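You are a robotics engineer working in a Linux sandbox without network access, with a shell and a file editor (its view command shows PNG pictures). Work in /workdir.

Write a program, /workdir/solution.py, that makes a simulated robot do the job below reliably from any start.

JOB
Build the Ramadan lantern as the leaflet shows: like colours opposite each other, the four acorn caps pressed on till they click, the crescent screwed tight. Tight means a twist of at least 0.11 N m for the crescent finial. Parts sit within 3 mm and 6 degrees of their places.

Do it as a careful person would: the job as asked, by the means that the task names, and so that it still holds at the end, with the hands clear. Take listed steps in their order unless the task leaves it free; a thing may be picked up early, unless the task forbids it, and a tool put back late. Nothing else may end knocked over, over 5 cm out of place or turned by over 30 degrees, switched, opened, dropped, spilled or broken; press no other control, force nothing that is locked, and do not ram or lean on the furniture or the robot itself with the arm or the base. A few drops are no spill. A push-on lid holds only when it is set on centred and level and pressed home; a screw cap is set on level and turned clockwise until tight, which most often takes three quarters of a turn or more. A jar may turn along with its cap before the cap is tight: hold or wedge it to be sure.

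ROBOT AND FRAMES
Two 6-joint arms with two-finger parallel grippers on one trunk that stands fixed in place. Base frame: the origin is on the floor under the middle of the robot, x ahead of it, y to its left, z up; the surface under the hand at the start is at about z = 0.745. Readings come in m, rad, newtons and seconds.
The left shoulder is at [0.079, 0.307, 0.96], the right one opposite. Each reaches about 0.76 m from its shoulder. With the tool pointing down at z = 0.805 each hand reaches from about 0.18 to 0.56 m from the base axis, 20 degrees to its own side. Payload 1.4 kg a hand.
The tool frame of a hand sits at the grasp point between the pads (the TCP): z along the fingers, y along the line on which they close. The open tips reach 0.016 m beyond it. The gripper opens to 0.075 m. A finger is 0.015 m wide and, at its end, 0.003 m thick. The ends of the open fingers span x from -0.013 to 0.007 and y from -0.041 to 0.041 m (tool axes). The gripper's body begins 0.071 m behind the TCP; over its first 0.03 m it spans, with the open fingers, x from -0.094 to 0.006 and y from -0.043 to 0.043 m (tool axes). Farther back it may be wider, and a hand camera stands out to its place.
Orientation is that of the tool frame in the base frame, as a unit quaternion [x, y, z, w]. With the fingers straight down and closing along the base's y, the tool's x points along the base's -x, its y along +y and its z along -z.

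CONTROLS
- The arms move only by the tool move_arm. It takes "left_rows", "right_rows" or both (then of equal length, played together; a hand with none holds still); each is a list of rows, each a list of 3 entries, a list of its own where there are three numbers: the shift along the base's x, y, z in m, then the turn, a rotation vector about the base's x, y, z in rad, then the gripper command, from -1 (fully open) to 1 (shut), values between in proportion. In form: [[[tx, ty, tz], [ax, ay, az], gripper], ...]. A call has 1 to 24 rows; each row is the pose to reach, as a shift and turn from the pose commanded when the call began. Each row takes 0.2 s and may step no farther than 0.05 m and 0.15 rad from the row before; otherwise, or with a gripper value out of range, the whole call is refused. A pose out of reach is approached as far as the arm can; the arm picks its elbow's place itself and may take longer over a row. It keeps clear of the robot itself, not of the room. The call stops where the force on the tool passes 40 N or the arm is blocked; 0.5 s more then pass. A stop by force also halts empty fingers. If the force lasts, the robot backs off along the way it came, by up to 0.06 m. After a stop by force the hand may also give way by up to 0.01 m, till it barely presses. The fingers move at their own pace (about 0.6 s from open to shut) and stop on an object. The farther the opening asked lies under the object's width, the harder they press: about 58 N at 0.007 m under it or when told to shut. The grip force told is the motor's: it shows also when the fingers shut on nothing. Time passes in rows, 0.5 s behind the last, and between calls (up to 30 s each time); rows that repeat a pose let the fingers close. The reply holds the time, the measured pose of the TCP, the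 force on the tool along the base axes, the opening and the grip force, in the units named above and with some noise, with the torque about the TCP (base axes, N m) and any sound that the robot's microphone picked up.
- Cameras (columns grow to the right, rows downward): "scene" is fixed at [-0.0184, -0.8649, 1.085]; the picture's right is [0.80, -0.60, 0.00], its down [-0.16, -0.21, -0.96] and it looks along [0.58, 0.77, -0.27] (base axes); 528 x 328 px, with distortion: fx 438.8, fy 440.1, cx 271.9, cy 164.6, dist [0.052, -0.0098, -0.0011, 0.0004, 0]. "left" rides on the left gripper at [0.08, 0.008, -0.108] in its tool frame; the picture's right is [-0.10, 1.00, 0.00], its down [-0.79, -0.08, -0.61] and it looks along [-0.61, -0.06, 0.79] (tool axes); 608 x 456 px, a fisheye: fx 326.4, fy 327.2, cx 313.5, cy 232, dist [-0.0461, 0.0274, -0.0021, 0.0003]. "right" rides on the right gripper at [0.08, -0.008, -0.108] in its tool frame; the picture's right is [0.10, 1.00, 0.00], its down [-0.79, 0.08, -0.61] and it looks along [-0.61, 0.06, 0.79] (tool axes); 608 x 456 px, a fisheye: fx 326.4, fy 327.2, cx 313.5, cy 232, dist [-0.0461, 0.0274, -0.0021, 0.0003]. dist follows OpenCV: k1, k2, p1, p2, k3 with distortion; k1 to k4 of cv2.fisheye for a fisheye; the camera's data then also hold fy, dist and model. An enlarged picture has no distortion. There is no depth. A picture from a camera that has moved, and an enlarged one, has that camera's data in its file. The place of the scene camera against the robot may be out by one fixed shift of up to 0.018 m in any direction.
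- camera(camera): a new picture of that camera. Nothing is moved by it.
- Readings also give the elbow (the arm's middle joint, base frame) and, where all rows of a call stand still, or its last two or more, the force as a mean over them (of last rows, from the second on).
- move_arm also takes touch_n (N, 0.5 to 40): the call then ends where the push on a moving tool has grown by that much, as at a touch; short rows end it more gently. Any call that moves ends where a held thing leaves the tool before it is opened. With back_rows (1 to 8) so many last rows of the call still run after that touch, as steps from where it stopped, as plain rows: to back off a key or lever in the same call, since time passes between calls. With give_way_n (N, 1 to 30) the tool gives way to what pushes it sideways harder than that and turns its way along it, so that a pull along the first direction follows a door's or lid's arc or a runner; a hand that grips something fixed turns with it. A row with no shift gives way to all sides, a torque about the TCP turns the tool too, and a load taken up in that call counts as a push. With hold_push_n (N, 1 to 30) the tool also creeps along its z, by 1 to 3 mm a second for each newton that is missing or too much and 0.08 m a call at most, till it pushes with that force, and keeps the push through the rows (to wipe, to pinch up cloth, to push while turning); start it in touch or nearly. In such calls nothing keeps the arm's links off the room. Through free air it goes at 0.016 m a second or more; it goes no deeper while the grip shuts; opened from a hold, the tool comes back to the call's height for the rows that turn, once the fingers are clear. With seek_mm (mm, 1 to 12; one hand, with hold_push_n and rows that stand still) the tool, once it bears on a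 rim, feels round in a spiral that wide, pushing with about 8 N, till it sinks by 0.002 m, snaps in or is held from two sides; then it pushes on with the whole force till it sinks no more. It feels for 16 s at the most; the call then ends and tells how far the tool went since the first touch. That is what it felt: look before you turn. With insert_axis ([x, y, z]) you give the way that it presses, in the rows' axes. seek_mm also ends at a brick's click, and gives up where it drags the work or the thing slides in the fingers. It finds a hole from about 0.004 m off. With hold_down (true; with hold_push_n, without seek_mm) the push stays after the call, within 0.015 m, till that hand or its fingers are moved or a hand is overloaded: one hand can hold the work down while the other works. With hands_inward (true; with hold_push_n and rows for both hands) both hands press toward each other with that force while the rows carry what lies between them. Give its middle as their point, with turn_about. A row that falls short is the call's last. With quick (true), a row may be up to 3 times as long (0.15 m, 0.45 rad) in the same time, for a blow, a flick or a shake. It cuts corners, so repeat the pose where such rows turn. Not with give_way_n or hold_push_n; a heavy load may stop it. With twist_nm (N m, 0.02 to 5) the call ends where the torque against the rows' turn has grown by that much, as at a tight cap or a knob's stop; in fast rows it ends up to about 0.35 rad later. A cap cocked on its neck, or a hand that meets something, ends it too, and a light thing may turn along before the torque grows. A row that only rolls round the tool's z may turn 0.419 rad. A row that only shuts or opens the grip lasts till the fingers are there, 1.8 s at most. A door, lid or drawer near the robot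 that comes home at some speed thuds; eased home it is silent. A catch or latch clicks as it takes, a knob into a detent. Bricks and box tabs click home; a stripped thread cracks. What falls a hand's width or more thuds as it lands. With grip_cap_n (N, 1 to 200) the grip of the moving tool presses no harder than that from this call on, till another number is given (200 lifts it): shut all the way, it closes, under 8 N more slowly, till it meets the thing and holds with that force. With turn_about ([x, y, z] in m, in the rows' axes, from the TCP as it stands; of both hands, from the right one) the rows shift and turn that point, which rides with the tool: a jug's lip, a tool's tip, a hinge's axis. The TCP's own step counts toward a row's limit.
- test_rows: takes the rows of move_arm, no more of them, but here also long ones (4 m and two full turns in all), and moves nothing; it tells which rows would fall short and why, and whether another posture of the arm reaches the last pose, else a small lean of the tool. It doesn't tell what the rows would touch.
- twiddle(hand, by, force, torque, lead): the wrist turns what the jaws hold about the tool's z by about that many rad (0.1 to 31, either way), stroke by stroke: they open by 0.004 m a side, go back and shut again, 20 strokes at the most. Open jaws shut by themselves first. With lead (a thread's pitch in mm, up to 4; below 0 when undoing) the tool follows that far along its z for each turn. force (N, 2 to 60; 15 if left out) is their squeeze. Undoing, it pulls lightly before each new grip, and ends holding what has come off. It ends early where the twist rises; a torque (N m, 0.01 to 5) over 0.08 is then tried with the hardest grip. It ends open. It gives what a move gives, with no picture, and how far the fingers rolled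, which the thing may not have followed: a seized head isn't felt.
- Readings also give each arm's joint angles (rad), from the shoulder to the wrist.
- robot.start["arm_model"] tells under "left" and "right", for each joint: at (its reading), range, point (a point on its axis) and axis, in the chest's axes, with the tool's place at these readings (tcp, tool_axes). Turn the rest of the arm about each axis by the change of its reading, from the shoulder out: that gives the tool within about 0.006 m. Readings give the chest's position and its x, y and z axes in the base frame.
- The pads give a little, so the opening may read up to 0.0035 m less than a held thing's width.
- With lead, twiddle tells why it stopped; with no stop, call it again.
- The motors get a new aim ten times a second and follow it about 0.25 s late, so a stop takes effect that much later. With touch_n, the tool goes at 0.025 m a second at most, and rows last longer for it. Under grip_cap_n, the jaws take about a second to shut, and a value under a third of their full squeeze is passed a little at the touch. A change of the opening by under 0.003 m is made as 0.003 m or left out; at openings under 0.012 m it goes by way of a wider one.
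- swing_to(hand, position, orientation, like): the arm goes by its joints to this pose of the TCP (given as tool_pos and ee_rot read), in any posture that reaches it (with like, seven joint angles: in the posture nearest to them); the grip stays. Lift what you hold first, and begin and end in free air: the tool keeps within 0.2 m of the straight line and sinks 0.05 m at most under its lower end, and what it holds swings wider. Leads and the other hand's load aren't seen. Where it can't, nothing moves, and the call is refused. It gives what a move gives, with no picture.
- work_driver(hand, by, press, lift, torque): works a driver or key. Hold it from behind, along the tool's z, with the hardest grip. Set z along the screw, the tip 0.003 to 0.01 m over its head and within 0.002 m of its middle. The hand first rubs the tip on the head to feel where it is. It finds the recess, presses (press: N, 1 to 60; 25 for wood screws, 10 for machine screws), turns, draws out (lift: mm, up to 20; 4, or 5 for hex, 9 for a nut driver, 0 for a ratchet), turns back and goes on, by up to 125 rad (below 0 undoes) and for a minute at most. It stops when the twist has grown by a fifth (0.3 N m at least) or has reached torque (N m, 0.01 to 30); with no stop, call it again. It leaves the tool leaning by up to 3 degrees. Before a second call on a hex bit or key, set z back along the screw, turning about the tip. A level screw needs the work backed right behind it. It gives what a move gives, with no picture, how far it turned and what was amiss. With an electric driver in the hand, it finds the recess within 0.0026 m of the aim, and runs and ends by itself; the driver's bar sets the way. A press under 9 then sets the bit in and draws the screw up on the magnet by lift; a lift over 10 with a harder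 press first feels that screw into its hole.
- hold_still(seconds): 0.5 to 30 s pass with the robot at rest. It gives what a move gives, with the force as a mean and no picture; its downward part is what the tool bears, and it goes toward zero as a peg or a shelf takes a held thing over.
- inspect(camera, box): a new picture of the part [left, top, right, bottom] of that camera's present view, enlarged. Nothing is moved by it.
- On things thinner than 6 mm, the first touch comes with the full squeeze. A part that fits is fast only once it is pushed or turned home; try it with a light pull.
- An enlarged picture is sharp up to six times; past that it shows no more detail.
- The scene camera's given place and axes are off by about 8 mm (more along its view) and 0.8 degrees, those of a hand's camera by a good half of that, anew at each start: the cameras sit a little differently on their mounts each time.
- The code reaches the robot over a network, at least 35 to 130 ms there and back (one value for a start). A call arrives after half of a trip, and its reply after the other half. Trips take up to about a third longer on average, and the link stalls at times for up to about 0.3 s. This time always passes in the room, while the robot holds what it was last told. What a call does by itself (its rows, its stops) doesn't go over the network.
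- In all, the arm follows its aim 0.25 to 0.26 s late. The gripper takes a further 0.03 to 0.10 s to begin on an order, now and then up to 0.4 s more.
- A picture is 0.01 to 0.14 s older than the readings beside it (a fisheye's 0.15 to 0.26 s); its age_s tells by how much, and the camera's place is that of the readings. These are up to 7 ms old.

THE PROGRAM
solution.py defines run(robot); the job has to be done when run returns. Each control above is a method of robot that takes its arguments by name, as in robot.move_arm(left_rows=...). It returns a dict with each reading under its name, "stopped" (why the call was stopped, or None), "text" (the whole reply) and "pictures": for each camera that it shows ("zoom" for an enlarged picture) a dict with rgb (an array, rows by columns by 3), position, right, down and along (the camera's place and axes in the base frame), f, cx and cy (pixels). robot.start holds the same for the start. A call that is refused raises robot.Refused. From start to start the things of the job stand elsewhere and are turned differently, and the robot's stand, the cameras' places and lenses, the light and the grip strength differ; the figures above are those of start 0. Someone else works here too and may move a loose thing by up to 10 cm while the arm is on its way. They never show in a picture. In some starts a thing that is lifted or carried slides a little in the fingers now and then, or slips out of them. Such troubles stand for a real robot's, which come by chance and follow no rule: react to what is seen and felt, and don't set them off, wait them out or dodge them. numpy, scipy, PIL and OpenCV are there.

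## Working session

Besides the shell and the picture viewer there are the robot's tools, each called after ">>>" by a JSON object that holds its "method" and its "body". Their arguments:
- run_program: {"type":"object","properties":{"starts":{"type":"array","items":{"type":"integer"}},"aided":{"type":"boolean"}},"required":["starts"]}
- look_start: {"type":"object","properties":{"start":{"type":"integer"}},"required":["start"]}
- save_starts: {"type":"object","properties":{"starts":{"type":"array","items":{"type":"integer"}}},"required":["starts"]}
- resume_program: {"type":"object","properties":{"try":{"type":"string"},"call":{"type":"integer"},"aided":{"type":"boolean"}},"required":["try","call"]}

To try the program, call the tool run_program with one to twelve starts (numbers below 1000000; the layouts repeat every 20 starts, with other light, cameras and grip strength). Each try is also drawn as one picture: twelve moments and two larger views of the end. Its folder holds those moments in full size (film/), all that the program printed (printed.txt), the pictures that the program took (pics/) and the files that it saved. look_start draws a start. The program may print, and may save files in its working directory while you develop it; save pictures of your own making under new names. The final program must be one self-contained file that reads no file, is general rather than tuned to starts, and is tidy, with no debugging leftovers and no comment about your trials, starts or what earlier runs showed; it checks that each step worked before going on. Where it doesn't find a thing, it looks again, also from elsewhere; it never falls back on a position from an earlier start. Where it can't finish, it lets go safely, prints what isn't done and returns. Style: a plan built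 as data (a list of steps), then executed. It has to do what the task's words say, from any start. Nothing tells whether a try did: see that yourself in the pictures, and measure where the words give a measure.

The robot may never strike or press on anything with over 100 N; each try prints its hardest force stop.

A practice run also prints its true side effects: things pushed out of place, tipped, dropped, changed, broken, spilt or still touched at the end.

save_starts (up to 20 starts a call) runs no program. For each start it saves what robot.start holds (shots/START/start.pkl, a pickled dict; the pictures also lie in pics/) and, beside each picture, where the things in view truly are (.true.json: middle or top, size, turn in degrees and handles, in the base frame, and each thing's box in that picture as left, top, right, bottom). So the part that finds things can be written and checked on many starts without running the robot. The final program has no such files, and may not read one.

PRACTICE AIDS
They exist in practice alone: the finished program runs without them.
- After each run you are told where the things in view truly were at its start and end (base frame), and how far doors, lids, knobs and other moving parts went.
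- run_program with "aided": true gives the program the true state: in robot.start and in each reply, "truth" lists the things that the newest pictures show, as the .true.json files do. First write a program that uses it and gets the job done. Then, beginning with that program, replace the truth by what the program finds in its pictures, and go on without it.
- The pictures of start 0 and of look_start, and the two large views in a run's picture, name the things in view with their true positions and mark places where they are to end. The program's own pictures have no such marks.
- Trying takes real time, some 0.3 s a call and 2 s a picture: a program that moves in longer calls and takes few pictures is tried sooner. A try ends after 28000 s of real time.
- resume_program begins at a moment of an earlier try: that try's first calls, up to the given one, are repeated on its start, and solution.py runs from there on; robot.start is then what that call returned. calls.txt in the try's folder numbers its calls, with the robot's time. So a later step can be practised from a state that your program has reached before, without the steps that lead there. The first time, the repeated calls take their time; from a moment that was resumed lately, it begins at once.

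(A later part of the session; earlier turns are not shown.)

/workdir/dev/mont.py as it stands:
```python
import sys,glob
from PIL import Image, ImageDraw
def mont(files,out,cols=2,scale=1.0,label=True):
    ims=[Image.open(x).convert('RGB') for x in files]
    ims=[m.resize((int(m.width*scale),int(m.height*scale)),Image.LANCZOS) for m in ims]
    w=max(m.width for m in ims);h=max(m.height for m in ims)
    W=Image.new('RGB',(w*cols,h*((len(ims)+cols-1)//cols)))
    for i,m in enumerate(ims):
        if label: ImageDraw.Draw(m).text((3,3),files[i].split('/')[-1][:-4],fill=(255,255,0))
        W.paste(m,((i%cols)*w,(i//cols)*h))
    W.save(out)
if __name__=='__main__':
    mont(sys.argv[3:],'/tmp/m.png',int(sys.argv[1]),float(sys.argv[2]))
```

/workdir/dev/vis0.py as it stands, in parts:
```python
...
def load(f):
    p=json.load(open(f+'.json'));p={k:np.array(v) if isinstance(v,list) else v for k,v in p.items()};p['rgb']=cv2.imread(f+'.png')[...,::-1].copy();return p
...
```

View /tmp/m1.png

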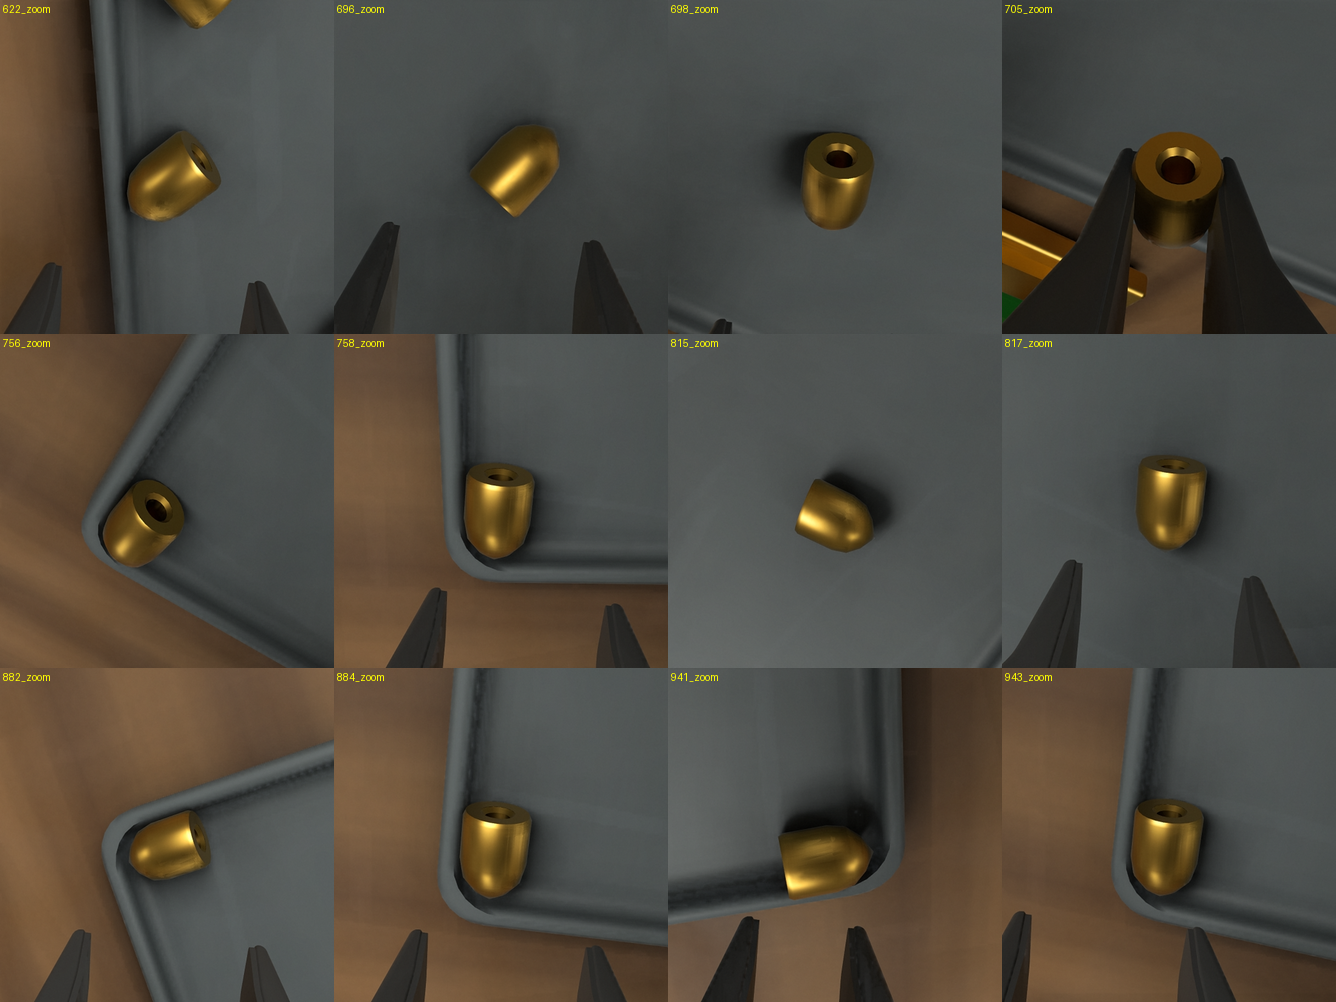

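```bash
cd /workdir && cmp solution.py dev/final_035.py
```

```text
(no output)
```

>>> {"method": "run_program", "body": {"starts": [63,64,66,67,68,69,70,72,76,82,85,91]}}

```text
start 63: the program ran to its end; ended at 2588 s after 1085 calls; force stops 0; side effects: none; picture: runs/036_start63/film.png
truly, at the start (base frame, m): brass lantern base middle [0.403, -0.068, 0.805], turned -97.0 degrees; grooved pillar middle [0.297, 0.123, 0.797], turned -92.0 degrees; grooved pillar middle [0.361, 0.121, 0.797], turned -92.0 degrees; grooved pillar middle [0.425, 0.119, 0.797], turned -92.0 degrees; grooved pillar middle [0.489, 0.117, 0.797], turned -92.0 degrees; red glass pane middle [0.339, 0.322, 0.794], turned -92.0 degrees; green glass pane middle [0.336, 0.217, 0.794], turned -92.0 degrees; green glass pane middle [0.459, 0.318, 0.794], turned -92.0 degrees; red glass pane middle [0.456, 0.213, 0.794], turned -92.0 degrees; candle holder middle [0.347, -0.261, 0.759], turned 45.0 degrees; battery candle middle [0.397, -0.401, 0.781], turned -75.0 degrees; lantern top plate middle [0.445, -0.293, 0.758], turned -90.0 degrees; lantern dome middle [0.467, -0.46, 0.786], turned 28.0 degrees; acorn cap middle [0.295, -0.381, 0.757], turned 44.0 degrees; acorn cap middle [0.565, -0.405, 0.752], turned -8.0 degrees; acorn cap middle [0.308, -0.316, 0.757], turned -94.0 degrees
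truly, at the end (base frame, m): brass lantern base middle [0.357, -0.012, 0.805], turned -88.0 degrees; grooved pillar middle [0.396, 0.029, 0.804], turned 2.0 degrees; grooved pillar middle [0.316, 0.027, 0.804], turned -88.0 degrees; grooved pillar middle [0.398, -0.051, 0.804], turned -89.0 degrees; grooved pillar middle [0.318, -0.053, 0.804], turned -178.0 degrees; red glass pane middle [0.397, -0.011, 0.806], turned 91.0 degrees; green glass pane middle [0.358, -0.052, 0.806], turned 2.0 degrees; green glass pane middle [0.356, 0.028, 0.806], turned -179.0 degrees; red glass pane middle [0.316, -0.013, 0.806], turned -89.0 degrees; lantern top plate middle [0.357, -0.012, 0.86], turned 90.0 degrees; lantern dome middle [0.357, -0.012, 0.896], turned 179.0 degrees; acorn cap middle [0.398, -0.051, 0.865], turned -85.0 degrees; acorn cap middle [0.318, -0.053, 0.865], turned -88.0 degrees; acorn cap middle [0.316, 0.027, 0.865], turned 14.0 degrees; acorn cap middle [0.396, 0.029, 0.865], turned 171.0 degrees; crescent finial middle [0.357, -0.012, 0.948], turned 179.0 degrees
While trying to draw the base within reach: the lantern is not where it was
The lantern is built.

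start 64: the program ran to its end; ended at 3192 s after 1428 calls; force stops 0; side effects: none; picture: runs/036_start64/film.png
truly, at the start (base frame, m): brass lantern base middle [0.45, 0.057, 0.805], turned -107.0 degrees; grooved pillar middle [0.299, 0.257, 0.797], turned -90.0 degrees; grooved pillar middle [0.363, 0.257, 0.797], turned -90.0 degrees; grooved pillar middle [0.427, 0.257, 0.797], turned -90.0 degrees; grooved pillar middle [0.491, 0.257, 0.797], turned -90.0 degrees; red glass pane middle [0.335, 0.457, 0.794], turned -90.0 degrees; green glass pane middle [0.335, 0.352, 0.794], turned -90.0 degrees; green glass pane middle [0.455, 0.457, 0.794], turned -90.0 degrees; red glass pane middle [0.455, 0.352, 0.794], turned -90.0 degrees; candle holder middle [0.292, -0.134, 0.759], turned 86.0 degrees; battery candle middle [0.352, -0.091, 0.781], turned -136.0 degrees; lantern top plate middle [0.443, -0.148, 0.758], turned -92.0 degrees; lantern dome middle [0.493, -0.284, 0.786], turned 52.0 degrees; acorn cap middle [0.313, -0.289, 0.757], turned -121.0 degrees; acorn cap middle [0.322, -0.352, 0.757], turned 158.0 degrees; acorn cap middle [0.286, -0.226, 0.757], turned 136.0 degrees
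truly, at the end (base frame, m): brass lantern base middle [0.351, 0.024, 0.805], turned -163.0 degrees; grooved pillar middle [0.301, 0.051, 0.804], turned 107.0 degrees; grooved pillar middle [0.378, 0.073, 0.805], turned -74.0 degrees; grooved pillar middle [0.401, -0.003, 0.804], turned -165.0 degrees; grooved pillar middle [0.324, -0.026, 0.804], turned -164.0 degrees; green glass pane middle [0.362, -0.015, 0.806], turned -163.0 degrees; green glass pane middle [0.339, 0.062, 0.806], turned -163.0 degrees; red glass pane middle [0.312, 0.012, 0.806], turned 107.0 degrees; lantern top plate middle [0.351, 0.024, 0.86], turned -74.0 degrees; lantern dome middle [0.351, 0.024, 0.897], turned 104.0 degrees; acorn cap middle [0.401, -0.003, 0.865], turned -105.0 degrees; acorn cap middle [0.324, -0.026, 0.865], turned -154.0 degrees; acorn cap middle [0.378, 0.073, 0.865], turned 64.0 degrees; acorn cap middle [0.301, 0.05, 0.865], turned 76.0 degrees; crescent finial middle [0.351, 0.024, 0.948], turned -74.0 degrees; pane tray middle [0.395, 0.367, 0.758], turned -90.0 degrees
While trying to look over the table: the right arm's views of the base do not agree
While trying to stand the candle in the holder: the candle does not sit in its place
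While trying to slide pillar 3 over its rod: the left arm was stopped: stopped in row 7 (left hand): the held thing left the tool; the commanded pose is now the measured one
While trying to press acorn cap 4 onto its rod: the right arm was stopped: stopped in row 9 (right hand): the held thing left the tool; the commanded pose is now the measured one
While trying to press acorn cap 4 onto its rod: the right arm was stopped: stopped in row 5 (right hand): the held thing left the tool; the commanded pose is now the measured one
While trying to screw the crescent onto the dome: the right arm was stopped: stopped in row 5 (right hand): the held thing left the tool; the commanded pose is now the measured one
The lantern is built.

start 66: the program ran to its end; ended at 2733 s after 1145 calls; force stops 0; side effects: none; picture: runs/036_start66/film.png
truly, at the start (base frame, m): brass lantern base middle [0.413, 0.035, 0.805], turned -65.0 degrees; grooved pillar middle [0.349, 0.207, 0.797], turned -90.0 degrees; grooved pillar middle [0.413, 0.207, 0.797], turned -90.0 degrees; grooved pillar middle [0.477, 0.207, 0.797], turned -90.0 degrees; grooved pillar middle [0.541, 0.207, 0.797], turned -90.0 degrees; red glass pane middle [0.385, 0.407, 0.794], turned -90.0 degrees; green glass pane middle [0.385, 0.302, 0.794], turned -90.0 degrees; green glass pane middle [0.505, 0.407, 0.794], turned -90.0 degrees; red glass pane middle [0.505, 0.302, 0.794], turned -90.0 degrees; candle holder middle [0.323, -0.32, 0.759], turned 7.0 degrees; battery candle middle [0.504, -0.405, 0.781], turned -178.0 degrees; lantern top plate middle [0.439, -0.204, 0.758], turned -4.0 degrees; lantern dome middle [0.43, -0.319, 0.786], turned -160.0 degrees; acorn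 cap middle [0.529, -0.205, 0.757], turned -77.0 degrees; acorn cap middle [0.558, -0.275, 0.757], turned -128.0 degrees; acorn cap middle [0.565, -0.349, 0.757], turned 3.0 degrees
truly, at the end (base frame, m): brass lantern base middle [0.329, 0.043, 0.805], turned -78.0 degrees; grooved pillar middle [0.36, 0.09, 0.805], turned -79.0 degrees; grooved pillar middle [0.376, 0.011, 0.804], turned -169.0 degrees; grooved pillar middle [0.282, 0.074, 0.804], turned -168.0 degrees; grooved pillar middle [0.298, -0.004, 0.804], turned -168.0 degrees; red glass pane middle [0.368, 0.051, 0.806], turned 102.0 degrees; green glass pane middle [0.337, 0.004, 0.806], turned -169.0 degrees; green glass pane middle [0.32, 0.083, 0.806], turned -168.0 degrees; red glass pane middle [0.289, 0.035, 0.806], turned 102.0 degrees; lantern top plate middle [0.329, 0.043, 0.86], turned 11.0 degrees; lantern dome middle [0.329, 0.043, 0.896], turned -171.0 degrees; acorn cap middle [0.376, 0.012, 0.865], turned -85.0 degrees; acorn cap middle [0.282, 0.074, 0.865], turned 41.0 degrees; acorn cap middle [0.298, -0.004, 0.865], turned -90.0 degrees; acorn cap middle [0.36, 0.09, 0.865], turned 80.0 degrees; crescent finial middle [0.329, 0.043, 0.948], turned -173.0 degrees
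While trying to draw the base within reach: the lantern is not where it was
The lantern is built.

start 67: the program ran to its end; ended at 2546 s after 1041 calls; force stops 1, the hardest at 42 N; side effects: none; picture: runs/036_start67/film.png
truly, at the start (base frame, m): brass lantern base middle [0.384, -0.044, 0.805], turned -104.0 degrees; grooved pillar middle [0.299, 0.161, 0.797], turned -91.0 degrees; grooved pillar middle [0.363, 0.16, 0.797], turned -91.0 degrees; grooved pillar middle [0.427, 0.158, 0.797], turned -91.0 degrees; grooved pillar middle [0.49, 0.157, 0.797], turned -91.0 degrees; red glass pane middle [0.339, 0.36, 0.794], turned -91.0 degrees; green glass pane middle [0.337, 0.255, 0.794], turned -91.0 degrees; green glass pane middle [0.459, 0.358, 0.794], turned -91.0 degrees; red glass pane middle [0.457, 0.253, 0.794], turned -91.0 degrees; candle holder middle [0.289, -0.218, 0.759], turned -115.0 degrees; battery candle middle [0.326, -0.413, 0.781], turned 157.0 degrees; lantern top plate middle [0.408, -0.22, 0.758], turned -87.0 degrees; lantern dome middle [0.47, -0.349, 0.786], turned -87.0 degrees; acorn cap middle [0.408, -0.373, 0.757], turned 81.0 degrees; acorn cap middle [0.406, -0.439, 0.757], turned 90.0 degrees; acorn cap middle [0.483, -0.414, 0.757], turned -82.0 degrees
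truly, at the end (base frame, m): brass lantern base middle [0.343, 0.02, 0.805], turned -96.0 degrees; grooved pillar middle [0.308, 0.064, 0.804], turned -6.0 degrees; grooved pillar middle [0.387, 0.055, 0.804], turned -6.0 degrees; grooved pillar middle [0.379, -0.024, 0.804], turned -97.0 degrees; grooved pillar middle [0.299, -0.016, 0.804], turned 174.0 degrees; red glass pane middle [0.383, 0.015, 0.806], turned 84.0 degrees; green glass pane middle [0.339, -0.02, 0.806], turned -6.0 degrees; green glass pane middle [0.348, 0.06, 0.806], turned 174.0 degrees; red glass pane middle [0.304, 0.025, 0.806], turned -96.0 degrees; lantern top plate middle [0.343, 0.02, 0.86], turned 173.0 degrees; lantern dome middle [0.343, 0.019, 0.896], turned -9.0 degrees; acorn cap middle [0.299, -0.016, 0.865], turned -47.0 degrees; acorn cap middle [0.308, 0.064, 0.865], turned 174.0 degrees; acorn cap middle [0.387, 0.055, 0.865], turned 4.0 degrees; acorn cap middle [0.379, -0.025, 0.865], turned -134.0 degrees; crescent finial middle [0.343, 0.019, 0.948], turned 169.0 degrees
While trying to press acorn cap 3 onto its rod: the right arm was stopped: stopped in row 6 (right hand): the force on the tool passed its limit at 42 N (the readings are from after the stop); the commanded pose is now the measured one
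The lantern is built.

start 68: the program ran to its end; ended at 2451 s after 1013 calls; force stops 0; side effects: none; picture: runs/036_start68/film.png
truly, at the start (base frame, m): brass lantern base middle [0.423, 0.007, 0.805], turned -104.0 degrees; grooved pillar middle [0.299, 0.157, 0.797], turned -90.0 degrees; grooved pillar middle [0.363, 0.157, 0.797], turned -90.0 degrees; grooved pillar middle [0.427, 0.157, 0.797], turned -90.0 degrees; grooved pillar middle [0.491, 0.157, 0.797], turned -90.0 degrees; red glass pane middle [0.335, 0.357, 0.794], turned -90.0 degrees; green glass pane middle [0.335, 0.252, 0.794], turned -90.0 degrees; green glass pane middle [0.455, 0.357, 0.794], turned -90.0 degrees; red glass pane middle [0.455, 0.252, 0.794], turned -90.0 degrees; candle holder middle [0.29, -0.221, 0.759], turned -94.0 degrees; battery candle middle [0.275, -0.429, 0.781], turned 166.0 degrees; lantern top plate middle [0.422, -0.262, 0.758], turned -94.0 degrees; lantern dome middle [0.468, -0.376, 0.786], turned 48.0 degrees; acorn cap middle [0.368, -0.348, 0.757], turned 160.0 degrees; acorn cap middle [0.348, -0.231, 0.757], turned 3.0 degrees; acorn cap middle [0.384, -0.383, 0.757], turned 138.0 degrees
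truly, at the end (base frame, m): brass lantern base middle [0.352, 0.019, 0.805], turned -90.0 degrees; grooved pillar middle [0.312, 0.06, 0.804], turned 0.0 degrees; grooved pillar middle [0.392, 0.06, 0.804], turned 0.0 degrees; grooved pillar middle [0.392, -0.02, 0.804], turned 180.0 degrees; grooved pillar middle [0.312, -0.02, 0.804], turned -180.0 degrees; red glass pane middle [0.393, 0.02, 0.806], turned 90.0 degrees; green glass pane middle [0.353, -0.02, 0.806], turned 0.0 degrees; green glass pane middle [0.351, 0.06, 0.806], turned -180.0 degrees; red glass pane middle [0.313, 0.02, 0.806], turned -90.0 degrees; lantern top plate middle [0.352, 0.02, 0.86], turned 179.0 degrees; lantern dome middle [0.352, 0.02, 0.896], turned 88.0 degrees; acorn cap middle [0.313, -0.021, 0.865], turned -60.0 degrees; acorn cap middle [0.312, 0.059, 0.865], turned -23.0 degrees; acorn cap middle [0.392, 0.06, 0.865], turned -34.0 degrees; acorn cap middle [0.393, -0.02, 0.865], turned -89.0 degrees; crescent finial middle [0.352, 0.02, 0.948], turned 175.0 degrees
The lantern is built.

start 69: the program ran to its end; ended at 2670 s after 1151 calls; force stops 0; side effects: none; picture: runs/036_start69/film.png
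truly, at the start (base frame, m): brass lantern base middle [0.446, 0.106, 0.805], turned -60.0 degrees; grooved pillar middle [0.291, 0.266, 0.797], turned -93.0 degrees; grooved pillar middle [0.355, 0.263, 0.797], turned -93.0 degrees; grooved pillar middle [0.419, 0.26, 0.797], turned -93.0 degrees; grooved pillar middle [0.483, 0.257, 0.797], turned -93.0 degrees; red glass pane middle [0.337, 0.464, 0.794], turned -93.0 degrees; green glass pane middle [0.332, 0.359, 0.794], turned -93.0 degrees; green glass pane middle [0.457, 0.458, 0.794], turned -93.0 degrees; red glass pane middle [0.451, 0.353, 0.794], turned -93.0 degrees; candle holder middle [0.31, -0.113, 0.759], turned -90.0 degrees; battery candle middle [0.347, -0.183, 0.781], turned 122.0 degrees; lantern top plate middle [0.445, -0.143, 0.758], turned -90.0 degrees; lantern dome middle [0.496, -0.278, 0.786], turned -90.0 degrees; acorn cap middle [0.285, -0.201, 0.757], turned -24.0 degrees; acorn cap middle [0.581, -0.305, 0.752], turned -62.0 degrees; acorn cap middle [0.269, -0.101, 0.757], turned 133.0 degrees
truly, at the end (base frame, m): brass lantern base middle [0.361, 0.031, 0.805], turned 0.0 degrees; grooved pillar middle [0.321, 0.072, 0.804], turned 0.0 degrees; grooved pillar middle [0.4, -0.009, 0.804], turned -91.0 degrees; grooved pillar middle [0.401, 0.071, 0.805], turned 179.0 degrees; grooved pillar middle [0.32, -0.008, 0.804], turned 180.0 degrees; red glass pane middle [0.4, 0.032, 0.806], turned 90.0 degrees; green glass pane middle [0.361, -0.009, 0.806], turned 180.0 degrees; green glass pane middle [0.361, 0.071, 0.806], turned 180.0 degrees; red glass pane middle [0.32, 0.032, 0.806], turned 90.0 degrees; lantern top plate middle [0.361, 0.031, 0.86], turned 179.0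 degrees; lantern dome middle [0.361, 0.031, 0.896], turned -93.0 degrees; acorn cap middle [0.401, 0.071, 0.865], turned -122.0 degrees; acorn cap middle [0.321, 0.072, 0.865], turned -71.0 degrees; acorn cap middle [0.32, -0.008, 0.865], turned -131.0 degrees; acorn cap middle [0.4, -0.009, 0.865], turned -120.0 degrees; crescent finial middle [0.361, 0.031, 0.948], turned 175.0 degrees
While trying to slide pillar 1 over its rod: the left arm was stopped: stopped in row 9 (left hand): the held thing left the tool; the commanded pose is now the measured one
The lantern is built.

start 70: the program ran to its end; ended at 2575 s after 1058 calls; force stops 0; side effects: none; picture: runs/036_start70/film.png
truly, at the start (base frame, m): brass lantern base middle [0.526, 0.111, 0.805], turned -76.0 degrees; grooved pillar middle [0.394, 0.273, 0.797], turned -93.0 degrees; grooved pillar middle [0.458, 0.269, 0.797], turned -93.0 degrees; grooved pillar middle [0.522, 0.265, 0.797], turned -93.0 degrees; grooved pillar middle [0.586, 0.262, 0.797], turned -93.0 degrees; red glass pane middle [0.441, 0.47, 0.794], turned -93.0 degrees; green glass pane middle [0.435, 0.365, 0.794], turned -93.0 degrees; green glass pane middle [0.561, 0.463, 0.794], turned -93.0 degrees; red glass pane middle [0.555, 0.359, 0.794], turned -93.0 degrees; candle holder middle [0.383, -0.125, 0.759], turned -174.0 degrees; battery candle middle [0.378, -0.269, 0.781], turned 49.0 degrees; lantern top plate middle [0.533, -0.169, 0.758], turned -92.0 degrees; lantern dome middle [0.577, -0.285, 0.786], turned -115.0 degrees; acorn cap middle [0.433, -0.34, 0.757], turned 146.0 degrees; acorn cap middle [0.488, -0.34, 0.757], turned -95.0 degrees; acorn cap middle [0.665, -0.2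, 0.752], turned 31.0 degrees
truly, at the end (base frame, m): brass lantern base middle [0.353, 0.024, 0.805], turned -5.0 degrees; grooved pillar middle [0.397, 0.061, 0.804], turned -95.0 degrees; grooved pillar middle [0.39, -0.02, 0.804], turned -95.0 degrees; grooved pillar middle [0.316, 0.067, 0.804], turned 175.0 degrees; grooved pillar middle [0.31, -0.013, 0.804], turned 175.0 degrees; red glass pane middle [0.393, 0.021, 0.806], turned 85.0 degrees; green glass pane middle [0.349, -0.015, 0.806], turned 175.0 degrees; green glass pane middle [0.357, 0.064, 0.806], turned 175.0 degrees; red glass pane middle [0.313, 0.028, 0.806], turned 85.0 degrees; candle holder middle [0.352, 0.023, 0.766], turned -161.0 degrees; battery candle middle [0.352, 0.022, 0.791], turned 105.0 degrees; lantern top plate middle [0.353, 0.024, 0.86], turned 174.0 degrees; lantern dome middle [0.353, 0.024, 0.896], turned -7.0 degrees; acorn cap middle [0.39, -0.019, 0.865], turned -96.0 degrees; acorn cap middle [0.396, 0.06, 0.865], turned -105.0 degrees; acorn cap middle [0.317, 0.067, 0.865], turned 18.0 degrees
The lantern is built.

start 72: the program ran to its end; ended at 2602 s after 1076 calls; force stops 0; side effects: none; picture: runs/036_start72/film.png
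truly, at the start (base frame, m): brass lantern base middle [0.431, -0.008, 0.805], turned -110.0 degrees; grooved pillar middle [0.353, 0.223, 0.797], turned -91.0 degrees; grooved pillar middle [0.417, 0.222, 0.797], turned -91.0 degrees; grooved pillar middle [0.481, 0.22, 0.797], turned -91.0 degrees; grooved pillar middle [0.545, 0.219, 0.797], turned -91.0 degrees; red glass pane middle [0.394, 0.422, 0.794], turned -91.0 degrees; green glass pane middle [0.392, 0.318, 0.794], turned -91.0 degrees; green glass pane middle [0.514, 0.42, 0.794], turned -91.0 degrees; red glass pane middle [0.511, 0.315, 0.794], turned -91.0 degrees; candle holder middle [0.325, -0.153, 0.759], turned 107.0 degrees; battery candle middle [0.365, -0.245, 0.781], turned 18.0 degrees; lantern top plate middle [0.476, -0.224, 0.758], turned 30.0 degrees; lantern dome middle [0.528, -0.343, 0.786], turned 6.0 degrees; acorn cap middle [0.473, -0.328, 0.757], turned 26.0 degrees; acorn cap middle [0.325, -0.288, 0.757], turned -170.0 degrees; acorn cap middle [0.365, -0.341, 0.757], turned -76.0 degrees
truly, at the end (base frame, m): brass lantern base middle [0.358, 0.022, 0.805], turned -165.0 degrees; grooved pillar middle [0.387, 0.072, 0.804], turned -165.0 degrees; grooved pillar middle [0.408, -0.006, 0.804], turned -166.0 degrees; grooved pillar middle [0.309, 0.051, 0.804], turned -165.0 degrees; grooved pillar middle [0.33, -0.027, 0.804], turned -165.0 degrees; green glass pane middle [0.369, -0.016, 0.806], turned -165.0 degrees; green glass pane middle [0.348, 0.062, 0.806], turned -165.0 degrees; red glass pane middle [0.32, 0.012, 0.806], turned 105.0 degrees; lantern top plate middle [0.358, 0.022, 0.86], turned -166.0 degrees; lantern dome middle [0.358, 0.023, 0.896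], turned 13.0 degrees; acorn cap middle [0.309, 0.051, 0.865], turned 4.0 degrees; acorn cap middle [0.33, -0.027, 0.865], turned -103.0 degrees; acorn cap middle [0.386, 0.072, 0.865], turned -77.0 degrees; acorn cap middle [0.408, -0.006, 0.865], turned -103.0 degrees; crescent finial middle [0.358, 0.023, 0.948], turned 105.0 degrees; fittings tray middle [0.432, -0.269, 0.751], turned -90.0 degrees
While trying to set the dome into the collar: the dome does not go in
The lantern is built.

start 76: the program ran to its end; ended at 2541 s after 1037 calls; force stops 0; side effects: none; picture: runs/036_start76/film.png
truly, at the start (base frame, m): brass lantern base middle [0.437, 0.086, 0.805], turned -92.0 degrees; grooved pillar middle [0.299, 0.257, 0.797], turned -90.0 degrees; grooved pillar middle [0.363, 0.257, 0.797], turned -90.0 degrees; grooved pillar middle [0.427, 0.257, 0.797], turned -90.0 degrees; grooved pillar middle [0.491, 0.257, 0.797], turned -90.0 degrees; red glass pane middle [0.335, 0.457, 0.794], turned -90.0 degrees; green glass pane middle [0.335, 0.352, 0.794], turned -90.0 degrees; green glass pane middle [0.455, 0.457, 0.794], turned -90.0 degrees; red glass pane middle [0.455, 0.352, 0.794], turned -90.0 degrees; candle holder middle [0.288, -0.132, 0.759], turned -83.0 degrees; battery candle middle [0.379, -0.262, 0.781], turned -94.0 degrees; lantern top plate middle [0.417, -0.139, 0.758], turned 93.0 degrees; lantern dome middle [0.384, -0.323, 0.786], turned -84.0 degrees; acorn cap middle [0.483, -0.303, 0.757], turned -138.0 degrees; acorn cap middle [0.469, -0.251, 0.757], turned 18.0 degrees; acorn cap middle [0.523, -0.285, 0.757], turned -38.0 degrees
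truly, at the end (base frame, m): brass lantern base middle [0.362, 0.031, 0.805], turned -96.0 degrees; grooved pillar middle [0.326, 0.075, 0.804], turned -96.0 degrees; grooved pillar middle [0.406, 0.067, 0.804], turned -97.0 degrees; grooved pillar middle [0.398, -0.013, 0.804], turned -96.0 degrees; grooved pillar middle [0.318, -0.005, 0.804], turned 175.0 degrees; red glass pane middle [0.401, 0.027, 0.806], turned 84.0 degrees; green glass pane middle [0.358, -0.009, 0.806], turned 174.0 degrees; green glass pane middle [0.366, 0.071, 0.806], turned 174.0 degrees; red glass pane middle [0.322, 0.035, 0.806], turned 84.0 degrees; candle holder middle [0.361, 0.03, 0.766], turned -111.0 degrees; lantern top plate middle [0.362, 0.031, 0.86], turned 83.0 degrees; lantern dome middle [0.362, 0.031, 0.896], turned -99.0 degrees; acorn cap middle [0.398, -0.013, 0.865], turned -55.0 degrees; acorn cap middle [0.406, 0.066, 0.865], turned -43.0 degrees; acorn cap middle [0.318, -0.005, 0.865], turned -87.0 degrees; acorn cap middle [0.327, 0.075, 0.865], turned -54.0 degrees
The lantern is built.

start 82: the program ran to its end; ended at 4057 s after 1886 calls; force stops 0; side effects: none; picture: runs/036_start82/film.png
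truly, at the start (base frame, m): brass lantern base middle [0.485, 0.102, 0.805], turned -65.0 degrees; grooved pillar middle [0.391, 0.317, 0.797], turned -93.0 degrees; grooved pillar middle [0.455, 0.314, 0.797], turned -93.0 degrees; grooved pillar middle [0.518, 0.31, 0.797], turned -93.0 degrees; grooved pillar middle [0.582, 0.307, 0.797], turned -93.0 degrees; red glass pane middle [0.438, 0.515, 0.794], turned -93.0 degrees; green glass pane middle [0.432, 0.41, 0.794], turned -93.0 degrees; green glass pane middle [0.557, 0.508, 0.794], turned -93.0 degrees; red glass pane middle [0.552, 0.404, 0.794], turned -93.0 degrees; candle holder middle [0.439, -0.145, 0.759], turned -31.0 degrees; battery candle middle [0.372, -0.166, 0.781], turned -64.0 degrees; lantern top plate middle [0.545, -0.093, 0.758], turned -90.0 degrees; lantern dome middle [0.565, -0.208, 0.786], turned -90.0 degrees; acorn cap middle [0.595, -0.284, 0.757], turned 121.0 degrees; acorn cap middle [0.451, -0.085, 0.757], turned 121.0 degrees; acorn cap middle [0.37, -0.301, 0.757], turned -115.0 degrees
truly, at the end (base frame, m): brass lantern base middle [0.378, 0.071, 0.805], turned -7.0 degrees; grooved pillar middle [0.423, 0.106, 0.804], turned 172.0 degrees; grooved pillar middle [0.413, 0.026, 0.804], turned -97.0 degrees; grooved pillar middle [0.343, 0.116, 0.804], turned -98.0 degrees; grooved pillar middle [0.333, 0.037, 0.804], turned -97.0 degrees; green glass pane middle [0.372, 0.032, 0.806], turned 173.0 degrees; green glass pane middle [0.383, 0.111, 0.806], turned 173.0 degrees; red glass pane middle [0.338, 0.076, 0.806], turned 83.0 degrees; lantern top plate middle [0.378, 0.071, 0.86], turned -8.0 degrees; lantern dome middle [0.378, 0.071, 0.896], turned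 -10.0 degrees; acorn cap middle [0.413, 0.026, 0.865], turned -99.0 degrees; acorn cap middle [0.344, 0.116, 0.865], turned 111.0 degrees; acorn cap middle [0.334, 0.036, 0.865], turned 10.0 degrees; acorn cap middle [0.423, 0.105, 0.865], turned -128.0 degrees; crescent finial middle [0.378, 0.071, 0.948], turned 171.0 degrees; pane tray middle [0.492, 0.422, 0.758], turned -93.0 degrees
While trying to look over the table: the left arm's views of the base do not agree
While trying to look over the table: the left arm's views of the base do not agree
While trying to look over the table: the left arm's views of the base do not agree
While trying to look over the table: the left arm's views of the base do not agree
While trying to look over the table: the left arm's views of the base do not agree
While trying to look over the table: the left arm's views of the base do not agree
While trying to press acorn cap 4 onto its rod: something is in the fingers' way
While trying to press acorn cap 4 onto its rod: the fingers missed the acorn cap
While trying to press acorn cap 4 onto its rod: the fingers missed the acorn cap
While trying to press acorn cap 4 onto its rod: the fingers missed the acorn cap
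While trying to press acorn cap 4 onto its rod: the fingers missed the acorn cap
While trying to press acorn cap 4 onto its rod: the fingers missed the acorn cap
While trying to press acorn cap 4 onto its rod: the right arm was stopped: stopped in row 13 (right hand): the held thing left the tool; the commanded pose is now the measured one
The lantern is built.

start 85: the program ran to its end; ended at 2793 s after 1177 calls; force stops 0; side effects: none; picture: runs/036_start85/film.png
truly, at the start (base frame, m): brass lantern base middle [0.454, -0.094, 0.805], turned -100.0 degrees; grooved pillar middle [0.357, 0.119, 0.797], turned -91.0 degrees; grooved pillar middle [0.421, 0.118, 0.797], turned -91.0 degrees; grooved pillar middle [0.485, 0.117, 0.797], turned -91.0 degrees; grooved pillar middle [0.549, 0.116, 0.797], turned -91.0 degrees; red glass pane middle [0.397, 0.318, 0.794], turned -91.0 degrees; green glass pane middle [0.395, 0.213, 0.794], turned -91.0 degrees; green glass pane middle [0.517, 0.316, 0.794], turned -91.0 degrees; red glass pane middle [0.515, 0.211, 0.794], turned -91.0 degrees; candle holder middle [0.351, -0.267, 0.759], turned -86.0 degrees; battery candle middle [0.382, -0.351, 0.781], turned -41.0 degrees; lantern top plate middle [0.487, -0.287, 0.758], turned -86.0 degrees; lantern dome middle [0.516, -0.4, 0.786], turned -86.0 degrees; acorn cap middle [0.437, -0.368, 0.757], turned 127.0 degrees; acorn cap middle [0.385, -0.414, 0.757], turned -155.0 degrees; acorn cap middle [0.331, -0.472, 0.757], turned 11.0 degrees
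truly, at the end (base frame, m): brass lantern base middle [0.359, -0.012, 0.805], turned -79.0 degrees; grooved pillar middle [0.39, 0.035, 0.804], turned -169.0 degrees; grooved pillar middle [0.405, -0.044, 0.804], turned -170.0 degrees; grooved pillar middle [0.311, 0.02, 0.804], turned -79.0 degrees; grooved pillar middle [0.326, -0.059, 0.804], turned -169.0 degrees; green glass pane middle [0.366, -0.051, 0.806], turned 11.0 degrees; green glass pane middle [0.351, 0.027, 0.806], turned -169.0 degrees; red glass pane middle [0.319, -0.02, 0.806], turned -79.0 degrees; lantern top plate middle [0.359, -0.012, 0.86], turned -80.0 degrees; lantern dome middle [0.359, -0.012, 0.896], turned -82.0 degrees; acorn cap middle [0.405, -0.044, 0.865], turned -112.0 degrees; acorn cap middle [0.39, 0.035, 0.865], turned -46.0 degrees; acorn cap middle [0.312, 0.019, 0.865], turned 107.0 degrees; acorn cap middle [0.327, -0.059, 0.865], turned -87.0 degrees; crescent finial middle [0.359, -0.012, 0.948], turned 98.0 degrees; fittings tray middle [0.443, -0.361, 0.751], turned -86.0 degrees
While trying to slide pillar 3 over its rod: the left arm was stopped: stopped in row 7 (left hand): the held thing left the tool; the commanded pose is now the measured one
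While trying to slide pillar 3 over its rod: the pillar does not go in
While trying to press acorn cap 1 onto its rod: something is in the fingers' way
The lantern is built.

start 91: the program ran to its end; ended at 2712 s after 1111 calls; force stops 0; side effects: none; picture: runs/036_start91/film.png
truly, at the start (base frame, m): brass lantern base middle [0.503, 0.124, 0.805], turned -68.0 degrees; grooved pillar middle [0.4, 0.305, 0.797], turned -88.0 degrees; grooved pillar middle [0.464, 0.307, 0.797], turned -88.0 degrees; grooved pillar middle [0.528, 0.308, 0.797], turned -88.0 degrees; grooved pillar middle [0.592, 0.31, 0.797], turned -88.0 degrees; red glass pane middle [0.43, 0.506, 0.794], turned -88.0 degrees; green glass pane middle [0.433, 0.401, 0.794], turned -88.0 degrees; green glass pane middle [0.55, 0.509, 0.794], turned -88.0 degrees; red glass pane middle [0.553, 0.404, 0.794], turned -88.0 degrees; candle holder middle [0.397, -0.045, 0.759], turned 26.0 degrees; battery candle middle [0.46, -0.101, 0.781], turned 15.0 degrees; lantern top plate middle [0.559, -0.075, 0.758], turned -4.0 degrees; lantern dome middle [0.603, -0.251, 0.786], turned 30.0 degrees; acorn cap middle [0.445, -0.303, 0.757], turned 20.0 degrees; acorn cap middle [0.489, -0.24, 0.757], turned 117.0 degrees; acorn cap middle [0.398, -0.18, 0.757], turned -11.0 degrees
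truly, at the end (base frame, m): brass lantern base middle [0.353, 0.06, 0.805], turned -78.0 degrees; grooved pillar middle [0.383, 0.108, 0.804], turned -78.0 degrees; grooved pillar middle [0.4, 0.03, 0.804], turned -79.0 degrees; grooved pillar middle [0.305, 0.092, 0.804], turned -168.0 degrees; grooved pillar middle [0.322, 0.013, 0.804], turned -168.0 degrees; red glass pane middle [0.392, 0.069, 0.806], turned 102.0 degrees; green glass pane middle [0.361, 0.022, 0.806], turned -168.0 degrees; green glass pane middle [0.344, 0.1, 0.806], turned -168.0 degrees; red glass pane middle [0.314, 0.052, 0.806], turned 102.0 degrees; lantern top plate middle [0.353, 0.06, 0.86], turned 11.0 degrees; lantern dome middle [0.353, 0.06, 0.896], turned 10.0 degrees; acorn cap middle [0.305, 0.091, 0.865], turned 174.0 degrees; acorn cap middle [0.4, 0.03, 0.865], turned -109.0 degrees; acorn cap middle [0.384, 0.108, 0.865], turned 177.0 degrees; acorn cap middle [0.322, 0.013, 0.865], turned -49.0 degrees; crescent finial middle [0.353, 0.06, 0.948], turned 100.0 degrees
While trying to draw the base within reach: the lantern is not where it was
The lantern is built.
```

```bash
cd /workdir && cat > /tmp/inner4.py <<'E'
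import glob,os,cv2,numpy as np,json
ends={63:(.357,-.012),64:(.351,.024),66:(.329,.043),67:(.343,.02),68:(.352,.019),69:(.361,.031),70:(.353,.024),72:(.358,.022),76:(.362,.031),82:(.378,.071),85:(.359,-.012),91:(.353,.06)}
out=[]
for s,(x,y) in ends.items():
    c=[]
    for f in glob.glob(f'runs/036_start{s}/pics/*_zoom.png'):
        n=int(os.path.basename(f).split('_')[0])
        if not 350<n<900: continue
        j=json.load(open(f[:-4]+'.json'))
        v=np.array([x,y,.81])-j['position']; z=v@j['along']
        u=j['cx']+j['f']*(v@j['right'])/z; w=j['cy']+j['f']*(v@j['down'])/z
        if z<=0 or not(30<u<578 and 30<w<578): continue
        h=cv2.cvtColor(cv2.resize(cv2.imread(f),(152,152)),cv2.COLOR_BGR2HSV).astype(int)
        red=(((h[...,0]<6)|(h[...,0]>170))&(h[...,1]>140)&(h[...,2]>50)).sum()
        green=((h[...,0]>45)&(h[...,0]<85)&(h[...,1]>110)&(h[...,2]>30)).sum()
        a,b=int(u/4),int(w/4)
        pale=(h[max(b-7,0):b+7,max(a-7,0):a+7,1]<90).mean()
        c.append((min(red,green)*(pale>.3),f))
    out.append(max(c)[1])
print(*out)
E
F=$(python3 /tmp/inner4.py); rm -f /tmp/m.png /tmp/m1.png /tmp/m2.png; python3 dev/mont.py 4 0.6 $F && cp /tmp/m.png /tmp/m1.png; python3 dev/mont.py 4 0.55 $(for d in runs/036_start*; do echo $d/pics/$(ls $d/pics | grep png | sort -n | tail -2 | head -1); done) && cp /tmp/m.png /tmp/m2.png
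```

```text
(no output)
```

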